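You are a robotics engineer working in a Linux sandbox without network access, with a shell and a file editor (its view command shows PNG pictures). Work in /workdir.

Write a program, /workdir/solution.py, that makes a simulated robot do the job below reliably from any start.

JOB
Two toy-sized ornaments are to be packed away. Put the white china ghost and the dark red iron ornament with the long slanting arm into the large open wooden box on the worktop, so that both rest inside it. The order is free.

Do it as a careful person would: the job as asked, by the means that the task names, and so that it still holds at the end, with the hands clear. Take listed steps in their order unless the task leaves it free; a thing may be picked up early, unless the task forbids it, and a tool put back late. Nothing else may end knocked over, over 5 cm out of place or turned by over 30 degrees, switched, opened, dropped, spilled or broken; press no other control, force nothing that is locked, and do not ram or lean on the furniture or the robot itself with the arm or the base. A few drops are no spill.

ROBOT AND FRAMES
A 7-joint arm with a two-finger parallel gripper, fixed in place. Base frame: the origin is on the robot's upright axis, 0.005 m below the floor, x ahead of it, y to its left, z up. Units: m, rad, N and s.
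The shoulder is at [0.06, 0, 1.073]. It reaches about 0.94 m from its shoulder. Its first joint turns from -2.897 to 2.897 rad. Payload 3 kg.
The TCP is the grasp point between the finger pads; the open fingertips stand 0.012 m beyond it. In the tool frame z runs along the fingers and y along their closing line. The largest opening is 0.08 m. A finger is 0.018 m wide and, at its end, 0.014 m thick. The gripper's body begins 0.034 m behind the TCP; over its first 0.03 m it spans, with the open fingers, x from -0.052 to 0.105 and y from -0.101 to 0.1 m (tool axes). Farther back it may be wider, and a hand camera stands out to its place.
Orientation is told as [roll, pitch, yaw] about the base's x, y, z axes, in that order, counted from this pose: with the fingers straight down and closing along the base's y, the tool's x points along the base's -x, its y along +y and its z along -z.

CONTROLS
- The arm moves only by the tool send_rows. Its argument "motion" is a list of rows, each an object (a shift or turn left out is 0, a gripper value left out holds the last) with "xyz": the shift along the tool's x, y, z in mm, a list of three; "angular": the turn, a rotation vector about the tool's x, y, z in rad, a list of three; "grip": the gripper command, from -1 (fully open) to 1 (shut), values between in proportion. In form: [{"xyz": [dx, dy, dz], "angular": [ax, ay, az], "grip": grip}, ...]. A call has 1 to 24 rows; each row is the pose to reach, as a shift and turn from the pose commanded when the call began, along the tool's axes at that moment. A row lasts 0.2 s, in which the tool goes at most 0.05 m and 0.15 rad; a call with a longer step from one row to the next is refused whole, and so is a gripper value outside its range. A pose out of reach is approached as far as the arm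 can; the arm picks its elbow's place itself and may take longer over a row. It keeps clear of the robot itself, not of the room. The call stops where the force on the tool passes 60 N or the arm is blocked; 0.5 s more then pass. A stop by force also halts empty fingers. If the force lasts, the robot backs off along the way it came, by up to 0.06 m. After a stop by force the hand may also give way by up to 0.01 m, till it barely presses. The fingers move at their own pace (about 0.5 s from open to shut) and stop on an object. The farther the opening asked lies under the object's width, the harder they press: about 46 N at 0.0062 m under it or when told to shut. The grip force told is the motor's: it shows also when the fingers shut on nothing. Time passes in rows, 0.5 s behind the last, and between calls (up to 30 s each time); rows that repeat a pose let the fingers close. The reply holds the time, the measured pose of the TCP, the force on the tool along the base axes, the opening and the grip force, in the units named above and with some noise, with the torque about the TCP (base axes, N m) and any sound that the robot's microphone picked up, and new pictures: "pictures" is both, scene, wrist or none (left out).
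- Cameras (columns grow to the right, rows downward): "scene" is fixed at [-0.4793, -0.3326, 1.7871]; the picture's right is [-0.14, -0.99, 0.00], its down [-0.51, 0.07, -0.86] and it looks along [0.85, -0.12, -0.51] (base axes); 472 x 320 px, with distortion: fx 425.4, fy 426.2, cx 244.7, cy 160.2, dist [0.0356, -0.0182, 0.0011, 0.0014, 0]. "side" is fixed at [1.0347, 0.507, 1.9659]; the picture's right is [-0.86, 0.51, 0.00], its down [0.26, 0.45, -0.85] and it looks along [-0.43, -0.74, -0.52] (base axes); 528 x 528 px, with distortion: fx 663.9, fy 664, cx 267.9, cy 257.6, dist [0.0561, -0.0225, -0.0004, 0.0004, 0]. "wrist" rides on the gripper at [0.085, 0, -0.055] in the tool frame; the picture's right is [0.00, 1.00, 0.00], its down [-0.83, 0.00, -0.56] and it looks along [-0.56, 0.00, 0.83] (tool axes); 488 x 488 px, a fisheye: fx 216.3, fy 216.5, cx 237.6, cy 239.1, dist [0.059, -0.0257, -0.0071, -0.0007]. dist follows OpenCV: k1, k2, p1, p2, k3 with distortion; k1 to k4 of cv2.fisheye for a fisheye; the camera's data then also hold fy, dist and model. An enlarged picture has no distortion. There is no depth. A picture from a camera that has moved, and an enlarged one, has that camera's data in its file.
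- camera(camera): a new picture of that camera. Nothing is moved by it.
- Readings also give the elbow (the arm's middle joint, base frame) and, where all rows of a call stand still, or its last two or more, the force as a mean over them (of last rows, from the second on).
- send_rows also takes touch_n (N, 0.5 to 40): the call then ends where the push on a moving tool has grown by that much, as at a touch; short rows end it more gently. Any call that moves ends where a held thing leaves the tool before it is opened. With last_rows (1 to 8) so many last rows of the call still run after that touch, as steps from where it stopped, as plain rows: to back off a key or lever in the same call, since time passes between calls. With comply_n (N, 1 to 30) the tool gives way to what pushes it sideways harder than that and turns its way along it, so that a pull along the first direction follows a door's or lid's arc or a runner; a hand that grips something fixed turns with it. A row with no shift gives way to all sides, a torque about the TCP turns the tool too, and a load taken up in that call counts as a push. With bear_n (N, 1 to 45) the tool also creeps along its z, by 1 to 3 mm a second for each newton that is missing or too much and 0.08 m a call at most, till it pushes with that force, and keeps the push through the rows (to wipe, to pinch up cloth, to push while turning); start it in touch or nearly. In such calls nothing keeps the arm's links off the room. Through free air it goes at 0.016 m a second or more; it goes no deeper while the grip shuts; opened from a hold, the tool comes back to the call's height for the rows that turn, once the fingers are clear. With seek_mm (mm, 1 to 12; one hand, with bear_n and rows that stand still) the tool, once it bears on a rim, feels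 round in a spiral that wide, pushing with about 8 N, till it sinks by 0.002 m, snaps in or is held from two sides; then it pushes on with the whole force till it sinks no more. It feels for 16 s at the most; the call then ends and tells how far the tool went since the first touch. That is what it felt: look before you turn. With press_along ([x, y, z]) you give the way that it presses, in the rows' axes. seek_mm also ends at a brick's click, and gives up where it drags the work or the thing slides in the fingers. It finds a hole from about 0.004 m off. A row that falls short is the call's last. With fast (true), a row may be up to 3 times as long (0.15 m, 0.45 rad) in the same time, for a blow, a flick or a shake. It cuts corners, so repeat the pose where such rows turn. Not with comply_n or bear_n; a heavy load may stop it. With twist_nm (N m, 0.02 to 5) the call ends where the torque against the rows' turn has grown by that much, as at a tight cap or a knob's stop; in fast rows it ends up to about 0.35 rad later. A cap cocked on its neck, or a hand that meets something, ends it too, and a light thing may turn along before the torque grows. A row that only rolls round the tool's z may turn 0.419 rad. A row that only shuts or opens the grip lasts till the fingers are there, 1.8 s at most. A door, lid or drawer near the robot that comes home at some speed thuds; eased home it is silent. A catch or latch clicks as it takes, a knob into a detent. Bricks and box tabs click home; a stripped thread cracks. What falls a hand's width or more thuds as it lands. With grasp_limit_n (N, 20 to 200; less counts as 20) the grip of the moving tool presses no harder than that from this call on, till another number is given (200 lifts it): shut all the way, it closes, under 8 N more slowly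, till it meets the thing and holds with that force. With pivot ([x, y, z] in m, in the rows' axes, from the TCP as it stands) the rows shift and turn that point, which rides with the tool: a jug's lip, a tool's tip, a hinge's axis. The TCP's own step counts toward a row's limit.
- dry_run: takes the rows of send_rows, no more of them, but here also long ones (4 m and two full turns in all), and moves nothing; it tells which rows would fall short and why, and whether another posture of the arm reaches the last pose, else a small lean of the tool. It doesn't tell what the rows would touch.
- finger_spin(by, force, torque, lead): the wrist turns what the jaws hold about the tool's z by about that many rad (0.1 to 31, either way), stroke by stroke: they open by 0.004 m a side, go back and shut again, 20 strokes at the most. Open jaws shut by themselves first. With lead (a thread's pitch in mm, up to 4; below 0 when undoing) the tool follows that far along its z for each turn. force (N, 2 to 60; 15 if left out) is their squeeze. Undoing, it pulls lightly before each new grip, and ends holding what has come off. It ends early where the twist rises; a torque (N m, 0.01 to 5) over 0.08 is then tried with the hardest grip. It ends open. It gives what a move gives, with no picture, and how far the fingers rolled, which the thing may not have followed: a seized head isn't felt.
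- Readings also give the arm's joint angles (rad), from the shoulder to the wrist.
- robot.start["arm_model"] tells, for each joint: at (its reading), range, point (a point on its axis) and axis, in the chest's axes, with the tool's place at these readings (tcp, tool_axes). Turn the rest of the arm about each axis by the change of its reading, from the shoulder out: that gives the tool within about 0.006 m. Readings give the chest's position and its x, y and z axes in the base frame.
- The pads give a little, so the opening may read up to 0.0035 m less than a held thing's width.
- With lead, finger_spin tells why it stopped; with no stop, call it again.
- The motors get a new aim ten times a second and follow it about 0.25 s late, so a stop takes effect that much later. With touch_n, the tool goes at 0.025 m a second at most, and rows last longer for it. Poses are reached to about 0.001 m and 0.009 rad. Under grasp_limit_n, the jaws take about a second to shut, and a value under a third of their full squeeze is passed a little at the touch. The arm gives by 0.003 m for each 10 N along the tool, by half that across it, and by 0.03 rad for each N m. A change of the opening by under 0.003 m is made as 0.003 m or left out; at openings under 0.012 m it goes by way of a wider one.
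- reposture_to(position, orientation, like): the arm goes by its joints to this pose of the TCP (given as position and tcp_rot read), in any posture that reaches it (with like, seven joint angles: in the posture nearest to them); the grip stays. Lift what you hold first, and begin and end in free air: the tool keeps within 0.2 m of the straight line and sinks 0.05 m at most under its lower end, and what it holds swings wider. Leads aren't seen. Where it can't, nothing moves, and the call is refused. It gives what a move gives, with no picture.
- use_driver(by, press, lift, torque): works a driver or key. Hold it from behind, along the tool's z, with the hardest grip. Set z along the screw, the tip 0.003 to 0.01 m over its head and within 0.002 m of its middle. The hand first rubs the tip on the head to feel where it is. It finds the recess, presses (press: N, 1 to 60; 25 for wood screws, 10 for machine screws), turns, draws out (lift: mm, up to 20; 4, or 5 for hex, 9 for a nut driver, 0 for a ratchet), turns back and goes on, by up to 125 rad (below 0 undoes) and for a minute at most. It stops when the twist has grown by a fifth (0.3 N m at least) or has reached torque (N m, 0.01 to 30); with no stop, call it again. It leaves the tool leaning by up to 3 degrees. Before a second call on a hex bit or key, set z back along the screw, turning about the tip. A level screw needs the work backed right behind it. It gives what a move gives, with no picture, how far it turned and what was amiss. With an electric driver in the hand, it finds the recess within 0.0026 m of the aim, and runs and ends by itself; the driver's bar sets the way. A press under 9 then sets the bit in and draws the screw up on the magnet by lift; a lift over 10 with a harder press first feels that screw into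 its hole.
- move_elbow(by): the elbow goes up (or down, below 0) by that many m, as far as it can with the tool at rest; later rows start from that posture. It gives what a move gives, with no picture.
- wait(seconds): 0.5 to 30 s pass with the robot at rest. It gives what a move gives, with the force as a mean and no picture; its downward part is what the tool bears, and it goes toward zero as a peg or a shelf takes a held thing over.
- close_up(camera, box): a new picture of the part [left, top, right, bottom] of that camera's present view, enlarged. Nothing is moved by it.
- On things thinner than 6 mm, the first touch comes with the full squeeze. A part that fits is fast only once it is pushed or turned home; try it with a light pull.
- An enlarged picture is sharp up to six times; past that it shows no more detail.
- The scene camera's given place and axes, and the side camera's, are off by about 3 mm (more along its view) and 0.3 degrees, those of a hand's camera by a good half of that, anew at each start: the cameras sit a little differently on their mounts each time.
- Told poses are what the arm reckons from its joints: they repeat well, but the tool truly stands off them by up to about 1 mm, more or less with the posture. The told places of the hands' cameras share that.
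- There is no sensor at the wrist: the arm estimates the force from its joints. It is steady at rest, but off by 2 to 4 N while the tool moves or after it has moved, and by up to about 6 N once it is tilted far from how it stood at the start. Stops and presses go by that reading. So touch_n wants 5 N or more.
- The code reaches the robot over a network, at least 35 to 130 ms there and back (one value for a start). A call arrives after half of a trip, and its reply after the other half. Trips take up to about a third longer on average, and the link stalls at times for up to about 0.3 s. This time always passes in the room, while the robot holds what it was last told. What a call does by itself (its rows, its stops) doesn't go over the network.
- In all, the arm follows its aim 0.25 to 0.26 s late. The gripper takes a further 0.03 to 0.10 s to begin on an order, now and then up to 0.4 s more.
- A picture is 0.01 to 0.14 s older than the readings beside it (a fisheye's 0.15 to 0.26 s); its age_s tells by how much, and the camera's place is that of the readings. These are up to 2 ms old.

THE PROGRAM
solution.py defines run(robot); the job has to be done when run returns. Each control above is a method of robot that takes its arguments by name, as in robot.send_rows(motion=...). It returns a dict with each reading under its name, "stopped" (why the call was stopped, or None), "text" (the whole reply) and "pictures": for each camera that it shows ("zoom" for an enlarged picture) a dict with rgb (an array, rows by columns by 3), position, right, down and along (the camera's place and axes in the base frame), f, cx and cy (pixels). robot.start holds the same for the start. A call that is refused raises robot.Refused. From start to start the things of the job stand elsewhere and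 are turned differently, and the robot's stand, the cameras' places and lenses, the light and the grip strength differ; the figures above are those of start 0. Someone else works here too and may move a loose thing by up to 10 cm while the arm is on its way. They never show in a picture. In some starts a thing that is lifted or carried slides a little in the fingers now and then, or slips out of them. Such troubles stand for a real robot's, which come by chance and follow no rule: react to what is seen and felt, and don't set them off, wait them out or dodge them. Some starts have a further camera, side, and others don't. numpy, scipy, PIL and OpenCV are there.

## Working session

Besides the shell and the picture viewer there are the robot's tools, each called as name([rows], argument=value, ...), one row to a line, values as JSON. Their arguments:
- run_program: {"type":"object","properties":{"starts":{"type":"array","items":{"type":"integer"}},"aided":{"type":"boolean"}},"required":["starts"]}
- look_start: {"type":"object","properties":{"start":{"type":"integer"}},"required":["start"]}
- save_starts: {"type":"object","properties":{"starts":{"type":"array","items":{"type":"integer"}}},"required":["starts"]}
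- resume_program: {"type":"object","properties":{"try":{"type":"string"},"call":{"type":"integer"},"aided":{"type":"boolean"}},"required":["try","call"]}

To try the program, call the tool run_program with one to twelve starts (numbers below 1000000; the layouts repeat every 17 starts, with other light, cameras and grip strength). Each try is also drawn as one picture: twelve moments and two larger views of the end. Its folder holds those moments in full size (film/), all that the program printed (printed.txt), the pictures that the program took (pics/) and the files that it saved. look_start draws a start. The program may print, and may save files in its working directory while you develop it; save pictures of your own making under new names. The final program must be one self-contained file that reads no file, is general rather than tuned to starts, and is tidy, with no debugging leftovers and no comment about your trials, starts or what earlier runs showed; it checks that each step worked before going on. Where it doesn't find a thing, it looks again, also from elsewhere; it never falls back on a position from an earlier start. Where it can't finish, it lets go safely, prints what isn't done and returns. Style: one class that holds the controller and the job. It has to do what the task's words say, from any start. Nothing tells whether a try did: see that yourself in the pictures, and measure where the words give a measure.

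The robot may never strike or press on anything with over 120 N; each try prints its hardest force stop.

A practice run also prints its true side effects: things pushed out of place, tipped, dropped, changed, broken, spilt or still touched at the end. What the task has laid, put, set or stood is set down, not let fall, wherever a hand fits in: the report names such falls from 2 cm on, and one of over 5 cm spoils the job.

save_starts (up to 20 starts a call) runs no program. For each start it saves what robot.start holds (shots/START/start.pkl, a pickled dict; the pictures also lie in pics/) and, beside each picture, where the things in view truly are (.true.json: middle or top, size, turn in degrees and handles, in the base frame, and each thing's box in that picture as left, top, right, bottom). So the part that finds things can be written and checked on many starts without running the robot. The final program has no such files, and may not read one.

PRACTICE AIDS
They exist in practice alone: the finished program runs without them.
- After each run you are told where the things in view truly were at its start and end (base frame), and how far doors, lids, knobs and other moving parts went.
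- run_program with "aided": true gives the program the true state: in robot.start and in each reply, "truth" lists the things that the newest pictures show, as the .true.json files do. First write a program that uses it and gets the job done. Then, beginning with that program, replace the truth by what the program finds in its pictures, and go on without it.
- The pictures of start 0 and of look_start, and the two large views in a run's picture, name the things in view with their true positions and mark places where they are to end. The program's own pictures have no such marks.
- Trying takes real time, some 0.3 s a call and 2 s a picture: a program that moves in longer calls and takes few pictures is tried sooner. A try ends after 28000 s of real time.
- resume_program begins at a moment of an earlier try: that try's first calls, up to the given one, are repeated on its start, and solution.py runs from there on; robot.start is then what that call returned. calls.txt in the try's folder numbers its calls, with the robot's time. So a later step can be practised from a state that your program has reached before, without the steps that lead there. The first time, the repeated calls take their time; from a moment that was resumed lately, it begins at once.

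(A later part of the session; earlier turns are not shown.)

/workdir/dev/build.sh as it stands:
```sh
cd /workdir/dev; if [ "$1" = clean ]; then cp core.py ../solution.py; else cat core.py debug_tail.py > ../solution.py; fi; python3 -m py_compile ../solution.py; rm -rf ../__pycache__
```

```bash
cd /workdir && bash dev/build.sh clean; grep -E "LOOK|SETBACK|PICK|PUT|NUDGE|stopped|thud" runs/025_start308/log.txt | sed 's/iron [^|]*| //; s/| box.*//; s/; the commanded.*//' | cut -c1-150
```

```text
  LOOK 0: ghost None 
  LOOK 1: ghost None 
  LOOK 2: ghost None 
  LOOK 3: ghost None 
  LOOK 4: ghost None 
  LOOK 5: ghost new q0.95 d0.39 k[0.34, 0.5, 0.04] e[2, 2, -3] tilt 100/100 
PICK ghost lean 21 roll -21 h [-0.003  0.002  0.064] open 0.067 risk 4.9
  LOOK 6: ghost new q0.91 d0.16 k[0.33, 0.5, 0.04] e[1, 0, -1] tilt 100/100 
  LOOK 7: ghost new q0.95 d0.12 k[0.33, 0.5, 0.04] e[0, -1, -2] tilt 100/100 
  LOOK 8: ghost new q0.51 d0.09 k[0.33, 0.5, 0.04] e[1, -1, -2] tilt 100/100 
166.6 call 5  [0.384, 0.779, 0.991] F [-0.3, 1.8, 1.9] w 0.0 19.5  stopped in row 5: the held thing left the tool
SETBACK the ghost slipped out of the fingers
  LOOK 9: ghost new q0.86 d0.39 k[0.35, 0.47, 0.04] e[3, -1, -4] tilt 100/100 
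NUDGE ghost [-0.057 -0.041  0.   ] lean 22 at [-0.041 -0.006  0.058] aim [0.433 0.775 0.982]
  LOOK 10: ghost new q0.93 d0.18 k[0.34, 0.48, 0.04] e[-2, -1, -3] tilt 101/100 
  LOOK 11: ghost new q0.94 d0.35 k[0.3, 0.51, 0.04] e[-2, -3, -3] tilt 101/100 
NUDGE ghost [-0.067 -0.019  0.   ] lean 22 at [-0.042 -0.003  0.057] aim [0.374 0.766 0.984]
  LOOK 12: ghost new q0.93 d0.18 k[0.3, 0.52, 0.04] e[0, -1, -4] tilt 102/100 
229.0 call 18 6 [0.373, 0.766, 0.987] F [-0.1, 0.7, 2.2] w 0.0 21.2  stopped in row 18: the force on the tool changed by as much as was asked
  LOOK 13: ghost new q0.95 d0.32 k[0.23, 0.5, 0.04] e[-2, -2, -3] tilt 102/100 
PICK ghost lean 3 roll 3 h [-0.001  0.     0.065] open 0.080 risk 0.0
  LOOK 14: ghost new q0.96 d0.16 k[0.23, 0.5, 0.04] e[-1, -2, -2] tilt 101/100 
  LOOK 15: ghost new q0.95 d0.12 k[0.23, 0.5, 0.04] e[-1, -1, -2] tilt 103/100 
  LOOK 16: ghost new q0.71 d0.09 k[0.23, 0.5, 0.04] e[-1, -1, -1] tilt 104/100 
PUT ghost
  LOOK 17: ghost held q0.46 d0.09 e[1, -2, -2] tilt 100/97 
280.9 call 23 5 [0.338, 0.706, 0.946] F [-0.4, -1.0, 1.0] w 0.0574 26.9  stopped in row 14: the force on the tool changed by as much as was asked
  LOOK 18: ghost new q0.95 d0.16 k[0.24, 0.49, 0.04] e[-1, -1, -1] tilt 100/100 
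  LOOK 19: ghost new q0.96 d0.34 k[0.23, 0.49, 0.04] e[-2, -1, -1] tilt 100/100 
```

```bash
cd /workdir && cmp dev/core.py solution.py && cmp dev/core_v9.py solution.py && echo clean && tail -42 solution.py
```

```text
clean
            self.attempt(self.free_hand)

    def pack(self, name):
        """Bring one thing into the box, finding it anew after each attempt."""
        self.sought = name
        for attempts_left in range(self.ATTEMPTS, -1, -1):
            if not self.held:
                if not self.attempt(self.find, name) or self.packed(name) or not attempts_left:
                    return
                self.attempt(self.take, name)
            if not any(self.held and self.attempt(self.put, name) for _ in range(3)):
                self.recover(name)

    def confirm(self):
        """Draw the hand well clear of the box and look into it."""
        self.go_and_face(self.box[:3, 3] + (0, 0, 0.1), 0.32)
        self.look()

    def report(self, done):
        """Print which things fell on the way, and what is done or not."""
        for name in self.things:
            if name in self.dropped:
                print(f"The {name} fell on the way and should be checked for damage.")
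            if not self.inside(name):
                print(f"Not done: the {name} was not seen in the box.")
            elif name in self.fallen:
                print(f"Not done: the {name} lies in the box as it fell; it could not be set down.")
        print("Both ornaments rest in the box." if done else "The job could not be confirmed as done.")

    def run(self):
        done = False
        for _ in range(self.ROUNDS if self.attempt(self.find_room) else 0):
            for name in self.things:
                self.pack(self.held or name)
            done = not self.held and self.attempt(self.confirm) and all(map(self.packed, self.things))
            if done:
                break
        self.report(done)


def run(robot):
    Packer(robot).run()
```

run_program(starts=[310,311,312,313,314,315,316,317,318,319])

```text
start 310: the program ran to its end; ended at 116 s after 76 calls; force stops 0; side effects: none; picture: runs/026_start310/film.png
truly, at the start (base frame, m): china ghost ornament middle [0.724, -0.185, 1.282], turned -5.0 degrees; fruit crate middle [0.663, 0.388, 0.956], turned 22.0 degrees; antique stirrer ornament middle [0.591, 0.054, 0.965], turned -116.0 degrees; iron spider ornament middle [0.815, 0.114, 1.501], turned 6.0 degrees
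truly, at the end (base frame, m): china ghost ornament middle [0.784, 0.408, 0.985], turned 41.0 degrees; fruit crate middle [0.663, 0.388, 0.956], turned 22.0 degrees; antique stirrer ornament middle [0.575, 0.357, 0.974], turned -132.0 degrees
truly, parts that move: microwave door turns from 0 (shut) to 100 (open) degrees: 0 at the start, 0 to 0 on the way, 0 at the end; cutlery chest top drawer slides from 0 (shut) to 360 (open) mm: 0 at the start, 0 to 0 on the way, 0 at the end; cutlery chest second drawer slides from 0 (shut) to 360 (open) mm: 0 at the start, 0 to 0 on the way, 0 at the end; baking cupboard right drawer slides from 0 (shut) to 360 (open) mm: 64 at the start, 64 to 64 on the way, 64 at the end; microwave turntable turns from 0 (shut) to 360 (open) degrees: 0 at the start, 0 to 0 on the way, 0 at the end
Both ornaments rest in the box.

start 311: the program ran to its end; ended at 183 s after 114 calls; force stops 0; side effects: none; picture: runs/026_start311/film.png
truly, at the start (base frame, m): china ghost ornament middle [0.648, 0.491, 1.284], turned 177.0 degrees; fruit crate middle [0.1, 0.481, 0.958], turned -61.0 degrees; antique stirrer ornament middle [0.449, 0.536, 0.968], turned -2.0 degrees; iron spider ornament middle [0.325, 0.654, 1.504], turned 87.0 degrees
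truly, at the end (base frame, m): china ghost ornament middle [0.034, 0.479, 0.987], turned -50.0 degrees; fruit crate middle [0.1, 0.481, 0.958], turned -61.0 degrees; antique stirrer ornament middle [0.166, 0.414, 0.977], turned -20.0 degrees
truly, parts that move: microwave door turns from 0 (shut) to 100 (open) degrees: 0 at the start, 0 to 0 on the way, 0 at the end; cutlery chest top drawer slides from 0 (shut) to 360 (open) mm: 0 at the start, 0 to 0 on the way, 0 at the end; cutlery chest second drawer slides from 0 (shut) to 360 (open) mm: 41.2 at the start, 41.2 to 41.2 on the way, 41.2 at the end; baking cupboard right drawer slides from 0 (shut) to 360 (open) mm: 0 at the start, 0 to 0 on the way, 0 at the end; microwave turntable turns from 0 (shut) to 360 (open) degrees: 0 at the start, 0 to 0 on the way, 0 at the end
Setback: the iron is not where the hand expected it.
Setback: the ghost slipped out of the fingers.
The ghost fell on the way and should be checked for damage.
Both ornaments rest in the box.

start 312: the program ran to its end; ended at 117 s after 79 calls; force stops 0; side effects: none; picture: runs/026_start312/film.png
truly, at the start (base frame, m): china ghost ornament middle [0.645, 0.233, 1.272], turned -23.0 degrees; fruit crate middle [0.166, 0.565, 0.946], turned 175.0 degrees; antique stirrer ornament middle [0.511, 0.354, 0.955], turned -55.0 degrees; iron spider ornament middle [0.49, 0.519, 1.491], turned 49.0 degrees
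truly, at the end (base frame, m): china ghost ornament middle [0.113, 0.631, 0.975], turned 68.0 degrees; fruit crate middle [0.166, 0.565, 0.946], turned 175.0 degrees; antique stirrer ornament middle [0.278, 0.55, 0.964], turned -25.0 degrees; iron spider ornament middle [0.49, 0.519, 1.491], turned 49.0 degrees
truly, parts that move: microwave door turns from 0 (shut) to 100 (open) degrees: 0 at the start, 0 to 0 on the way, 0 at the end; cutlery chest top drawer slides from 0 (shut) to 360 (open) mm: 0 at the start, 0 to 0 on the way, 0 at the end; cutlery chest second drawer slides from 0 (shut) to 360 (open) mm: 0 at the start, 0 to 0 on the way, 0 at the end; baking cupboard right drawer slides from 0 (shut) to 360 (open) mm: 0 at the start, 0 to 0 on the way, 0 at the end; microwave turntable turns from 0 (shut) to 360 (open) degrees: 0 at the start, 0 to 0 on the way, 0 at the end
Both ornaments rest in the box.

start 313: the program ran to its end; ended at 120 s after 82 calls; force stops 0; side effects: none; picture: runs/026_start313/film.png
truly, at the start (base frame, m): china ghost ornament middle [0.664, 0.251, 1.284], turned -97.0 degrees; fruit crate middle [0.361, 0.675, 0.958], turned 11.0 degrees; antique stirrer ornament middle [0.325, 0.232, 0.968], turned -129.0 degrees
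truly, at the end (base frame, m): china ghost ornament middle [0.475, 0.694, 0.987], turned -82.0 degrees; fruit crate middle [0.361, 0.675, 0.958], turned 11.0 degrees; antique stirrer ornament middle [0.279, 0.658, 0.977], turned 51.0 degrees; iron spider ornament middle [0.531, 0.559, 1.504], turned 44.0 degrees; driftwood ornament middle [0.308, 0.865, 1.62], turned 44.0 degrees
truly, parts that move: microwave door turns from 0 (shut) to 100 (open) degrees: 0 at the start, 0 to 0 on the way, 0 at the end; cutlery chest top drawer slides from 0 (shut) to 360 (open) mm: 0 at the start, 0 to 0 on the way, 0 at the end; cutlery chest second drawer slides from 0 (shut) to 360 (open) mm: 0 at the start, 0 to 0 on the way, 0 at the end; baking cupboard right drawer slides from 0 (shut) to 360 (open) mm: 0 at the start, 0 to 0 on the way, 0 at the end; microwave turntable turns from 0 (shut) to 360 (open) degrees: 0 at the start, 0 to 0 on the way, 0 at the end
Both ornaments rest in the box.

start 314: the program ran to its end; ended at 137 s after 88 calls; force stops 0; side effects: none; picture: runs/026_start314/film.png
truly, at the start (base frame, m): china ghost ornament middle [0.692, -0.318, 1.286], turned -70.0 degrees; fruit crate middle [0.647, 0.299, 0.96], turned -56.0 degrees; antique stirrer ornament middle [0.481, -0.124, 0.969], turned 169.0 degrees
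truly, at the end (base frame, m): china ghost ornament middle [0.7, 0.271, 0.989], turned 5.0 degrees; fruit crate middle [0.647, 0.299, 0.96], turned -56.0 degrees; antique stirrer ornament middle [0.587, 0.375, 0.978], turned -86.0 degrees; iron spider ornament middle [0.799, 0.045, 1.505], turned 5.0 degrees
truly, parts that move: microwave door turns from 0 (shut) to 100 (open) degrees: 0 at the start, 0 to 0 on the way, 0 at the end; cutlery chest top drawer slides from 0 (shut) to 360 (open) mm: 0 at the start, 0 to 0 on the way, 0 at the end; pan cupboard drawer slides from 0 (shut) to 360 (open) mm: 58.2 at the start, 58.2 to 58.2 on the way, 58.2 at the end; baking cupboard right drawer slides from 0 (shut) to 360 (open) mm: 0 at the start, 0 to 0 on the way, 0 at the end; microwave turntable turns from 0 (shut) to 360 (open) degrees: 0 at the start, 0 to 0 on the way, -0 at the end
Setback: the iron is not where the hand expected it.
Both ornaments rest in the box.

start 315: the program ran to its end; ended at 302 s after 214 calls; force stops 0; side effects: none; picture: runs/026_start315/film.png
truly, at the start (base frame, m): china ghost ornament middle [0.655, 0.16, 1.286], turned -61.0 degrees; fruit crate middle [0.323, 0.646, 0.96], turned 168.0 degrees; antique stirrer ornament middle [0.521, 0.36, 0.969], turned 146.0 degrees; little wooden tray middle [0.652, 0.138, 1.23], turned -50.0 degrees; iron spider ornament middle [0.556, 0.488, 1.505], turned 40.0 degrees; birch cone ornament middle [0.715, 0.36, 1.64], turned 40.0 degrees
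truly, at the end (base frame, m): china ghost ornament middle [0.387, 0.66, 0.989], turned 7.0 degrees; fruit crate middle [0.323, 0.646, 0.96], turned 168.0 degrees; antique stirrer ornament middle [0.237, 0.662, 0.978], turned -161.0 degrees; iron spider ornament middle [0.556, 0.488, 1.505], turned 40.0 degrees
truly, parts that move: microwave door turns from 0 (shut) to 100 (open) degrees: 0 at the start, 0 to 0 on the way, 0 at the end; cutlery chest top drawer slides from 0 (shut) to 360 (open) mm: 0 at the start, 0 to 0 on the way, 0 at the end; cutlery chest second drawer slides from 0 (shut) to 360 (open) mm: 0 at the start, 0 to 0 on the way, 0 at the end; microwave turntable turns from 0 (shut) to 360 (open) degrees: 0 at the start, 0 to 0 on the way, -0 at the end
Setback: the iron is not where the hand expected it.
Setback: the iron slipped out of the fingers.
Setback: the iron slipped out of the fingers.
Setback: the ghost slipped out of the fingers.
Setback: the ghost slipped out of the fingers.
Setback: the ghost slipped out of the fingers.
The iron fell on the way and should be checked for damage.
The ghost fell on the way and should be checked for damage.
Both ornaments rest in the box.

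start 316: the program ran to its end; ended at 184 s after 127 calls; force stops 0; side effects: none; picture: runs/026_start316/film.png
truly, at the start (base frame, m): china ghost ornament middle [0.275, -0.63, 1.276], turned 153.0 degrees; fruit crate middle [0.791, -0.327, 0.95], turned -130.0 degrees; antique stirrer ornament middle [0.44, -0.265, 0.96], turned -56.0 degrees; little wooden tray middle [0.28, -0.631, 1.22], turned -129.0 degrees
truly, at the end (base frame, m): china ghost ornament middle [0.809, -0.265, 0.979], turned -148.0 degrees; fruit crate middle [0.791, -0.327, 0.95], turned -130.0 degrees; antique stirrer ornament middle [0.716, -0.423, 0.969], turned -108.0 degrees; iron spider ornament middle [0.603, -0.466, 1.496], turned -39.0 degrees; driftwood ornament middle [0.878, -0.205, 1.612], turned -39.0 degrees
truly, parts that move: microwave door turns from 0 (shut) to 100 (open) degrees: 0 at the start, 0 to 0 on the way, 0 at the end; cutlery chest top drawer slides from 0 (shut) to 360 (open) mm: 0 at the start, 0 to 0 on the way, 0 at the end; baking cupboard right drawer slides from 0 (shut) to 360 (open) mm: 0 at the start, 0 to 0 on the way, 0 at the end; cutlery chest second drawer slides from 0 (shut) to 360 (open) mm: 0 at the start, 0 to 0 on the way, 0 at the end; microwave turntable turns from 0 (shut) to 360 (open) degrees: 0 at the start, 0 to 0 on the way, 0 at the end
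Setback: the iron slipped out of the fingers.
Setback: the iron is not where the hand expected it.
The iron fell on the way and should be checked for damage.
Both ornaments rest in the box.

start 317: the program ran to its end; ended at 117 s after 78 calls; force stops 0; side effects: none; picture: runs/026_start317/film.png
truly, at the start (base frame, m): china ghost ornament middle [0.601, 0.36, 1.29], turned -94.0 degrees; fruit crate middle [0.252, 0.786, 0.964], turned -36.0 degrees; antique stirrer ornament middle [0.332, 0.355, 0.973], turned 44.0 degrees; little wooden tray middle [0.572, 0.342, 1.234], turned -51.0 degrees
truly, at the end (base frame, m): china ghost ornament middle [0.158, 0.863, 0.993], turned -19.0 degrees; fruit crate middle [0.252, 0.786, 0.964], turned -36.0 degrees; antique stirrer ornament middle [0.331, 0.737, 0.982], turned 118.0 degrees; iron spider ornament middle [0.481, 0.693, 1.509], turned 39.0 degrees; cutlery chest top drawer middle [0.295, 0.505, 0.774], slid to 0.0621 (shut 0.0, open 0.36); teaspoon middle [0.195, 0.55, 0.758], turned 40.0 degrees; little wooden tray middle [0.572, 0.342, 1.234], turned -51.0 degrees
truly, parts that move: microwave door turns from 0 (shut) to 100 (open) degrees: 0 at the start, 0 to 0 on the way, 0 at the end; cutlery chest top drawer slides from 0 (shut) to 360 (open) mm: 62.1 at the start, 62.1 to 62.1 on the way, 62.1 at the end; pan cupboard drawer slides from 0 (shut) to 360 (open) mm: 0 at the start, 0 to 0 on the way, 0 at the end; cutlery chest second drawer slides from 0 (shut) to 360 (open) mm: 0 at the start, 0 to 0 on the way, 0 at the end; baking cupboard right drawer slides from 0 (shut) to 360 (open) mm: 0 at the start, 0 to 0 on the way, 0 at the end; microwave turntable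 turns from 0 (shut) to 360 (open) degrees: 0 at the start, 0 to 0 on the way, 0 at the end
Both ornaments rest in the box.

start 318: the program ran to its end; ended at 177 s after 119 calls; force stops 0; side effects: none; picture: runs/026_start318/film.png
truly, at the start (base frame, m): china ghost ornament middle [0.678, 0.156, 1.272], turned 22.0 degrees; fruit crate middle [0.21, 0.607, 0.946], turned 49.0 degrees; antique stirrer ornament middle [0.478, 0.377, 0.956], turned -36.0 degrees
truly, at the end (base frame, m): china ghost ornament middle [0.276, 0.634, 0.975], turned 99.0 degrees; fruit crate middle [0.21, 0.607, 0.946], turned 49.0 degrees; antique stirrer ornament middle [0.134, 0.558, 0.933], turned -164.0 degrees
truly, parts that move: cutlery chest top drawer slides from 0 (shut) to 360 (open) mm: 0 at the start, 0 to 0 on the way, 0 at the end; microwave door turns from 0 (shut) to 100 (open) degrees: 0 at the start, 0 to 0 on the way, 0 at the end; cutlery chest second drawer slides from 0 (shut) to 360 (open) mm: 0 at the start, 0 to 0 on the way, 0 at the end; pan cupboard drawer slides from 0 (shut) to 360 (open) mm: 0 at the start, 0 to 0 on the way, 0 at the end; baking cupboard right drawer slides from 0 (shut) to 360 (open) mm: 29.9 at the start, 29.9 to 29.9 on the way, 29.9 at the end; microwave turntable turns from 0 (shut) to 360 (open) degrees: 0 at the start, 0 to 0 on the way, 0 at the end; microwave timer dial turns from 0 (shut) to 240 (open) degrees: 0 at the start, 0 to 0 on the way, 0 at the end
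Setback: the iron is no longer where it was.
Setback: the iron slipped out of the fingers.
The iron fell on the way and should be checked for damage.
Both ornaments rest in the box.

start 319: the program ran to its end; ended at 107 s after 70 calls; force stops 0; side effects: none; picture: runs/026_start319/film.png
truly, at the start (base frame, m): china ghost ornament middle [0.731, 0.075, 1.274], turned 110.0 degrees; fruit crate middle [0.32, 0.558, 0.948], turned -119.0 degrees; antique stirrer ornament middle [0.522, 0.113, 0.958], turned -57.0 degrees
truly, at the end (base frame, m): china ghost ornament middle [0.377, 0.598, 0.977], turned 170.0 degrees; fruit crate middle [0.32, 0.558, 0.948], turned -119.0 degrees; antique stirrer ornament middle [0.279, 0.476, 0.967], turned 33.0 degrees; driftwood ornament middle [0.394, 0.697, 1.61], turned 44.0 degrees
truly, parts that move: microwave door turns from 0 (shut) to 100 (open) degrees: 0 at the start, 0 to 0 on the way, 0 at the end; cutlery chest top drawer slides from 0 (shut) to 360 (open) mm: 0 at the start, 0 to 0 on the way, 0 at the end; cutlery chest second drawer slides from 0 (shut) to 360 (open) mm: 0 at the start, 0 to 0 on the way, 0 at the end; pan cupboard drawer slides from 0 (shut) to 360 (open) mm: 33.2 at the start, 33.2 to 33.2 on the way, 33.2 at the end; baking cupboard right drawer slides from 0 (shut) to 360 (open) mm: 0 at the start, 0 to 0 on the way, 0 at the end; microwave turntable turns from 0 (shut) to 360 (open) degrees: 0 at the start, 0 to 0 on the way, 0 at the end
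Both ornaments rest in the box.
```

```bash
cd /workdir && cat dev/chk.py && python3 dev/chk.py <<'EOF'
310 0.784 0.408 0.985 0.663 0.388 0.956 22 0.575 0.357 0.974
311 0.034 0.479 0.987 0.1 0.481 0.958 -61 0.166 0.414 0.977
312 0.113 0.631 0.975 0.166 0.565 0.946 175 0.278 0.55 0.964
313 0.475 0.694 0.987 0.361 0.675 0.958 11 0.279 0.658 0.977
314 0.7 0.271 0.989 0.647 0.299 0.96 -56 0.587 0.375 0.978
315 0.387 0.66 0.989 0.323 0.646 0.96 168 0.237 0.662 0.978
316 0.809 -0.265 0.979 0.791 -0.327 0.95 -130 0.716 -0.423 0.969
317 0.158 0.863 0.993 0.252 0.786 0.964 -36 0.331 0.737 0.982
318 0.276 0.634 0.975 0.21 0.607 0.946 49 0.134 0.558 0.933
319 0.377 0.598 0.977 0.32 0.558 0.948 -119 0.279 0.476 0.967
EOF
ls runs | tail -15; for s in 311 315 316 318; do echo "== $s"; cat runs/026_start$s/printed.txt; ls runs/026_start$s; done; wc solution.py
```

```text
import sys,numpy as np
for line in sys.stdin:
    if not line.strip(): continue
    n,*v=map(float,line.split()); g,c,yaw,i=np.array(v[0:3]),np.array(v[3:6]),np.radians(v[6]),np.array(v[7:10])
    R=np.array([[np.cos(yaw),np.sin(yaw),0],[-np.sin(yaw),np.cos(yaw),0],[0,0,1]])
    a,b=R@(g-c)+(0,0,.035),R@(i-c)+(0,0,.035)
    print(int(n),'ghost',a.round(3),'iron',b.round(3),'inside' if all(abs(p[0])<.2 and abs(p[1])<.14 and p[2]<.07 for p in (a,b)) else 'NO')
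310 ghost [ 0.12  -0.027  0.064] iron [-0.093  0.004  0.053] inside
311 ghost [-0.03  -0.059  0.064] iron [0.091 0.025 0.054] inside
312 ghost [ 0.059 -0.061  0.064] iron [-0.113  0.005  0.053] inside
313 ghost [ 0.116 -0.003  0.064] iron [-0.084 -0.001  0.054] inside
314 ghost [0.053 0.028 0.064] iron [-0.097 -0.007  0.053] inside
315 ghost [-0.06  -0.027  0.064] iron [0.087 0.002 0.053] inside
316 ghost [-0.059 -0.026  0.064] iron [0.122 0.004 0.054] inside
317 ghost [-0.121  0.007  0.064] iron [0.093 0.007 0.053] inside
318 ghost [ 0.064 -0.032  0.064] iron [-0.087  0.025  0.022] inside
319 ghost [-0.063  0.03   0.064] iron [0.092 0.004 0.054] inside
024_start44
024_start45
024_start46
024_start47
025_start308
026_start310
026_start311
026_start312
026_start313
026_start314
026_start315
026_start316
026_start317
026_start318
026_start319
== 311
Setback: the iron is not where the hand expected it.
Setback: the ghost slipped out of the fingers.
The ghost fell on the way and should be checked for damage.
Both ornaments rest in the box.
calls.txt
film
film.png
pics
printed.txt
solution.py
== 315
Setback: the iron is not where the hand expected it.
Setback: the iron slipped out of the fingers.
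Setback: the iron slipped out of the fingers.
Setback: the ghost slipped out of the fingers.
Setback: the ghost slipped out of the fingers.
Setback: the ghost slipped out of the fingers.
The iron fell on the way and should be checked for damage.
The ghost fell on the way and should be checked for damage.
Both ornaments rest in the box.
calls.txt
film
film.png
pics
printed.txt
solution.py
== 316
Setback: the iron slipped out of the fingers.
Setback: the iron is not where the hand expected it.
The iron fell on the way and should be checked for damage.
Both ornaments rest in the box.
calls.txt
film
film.png
pics
printed.txt
solution.py
== 318
Setback: the iron is no longer where it was.
Setback: the iron slipped out of the fingers.
The iron fell on the way and should be checked for damage.
Both ornaments rest in the box.
calls.txt
film
film.png
pics
printed.txt
solution.py
 1420  9279 82007 solution.py
```

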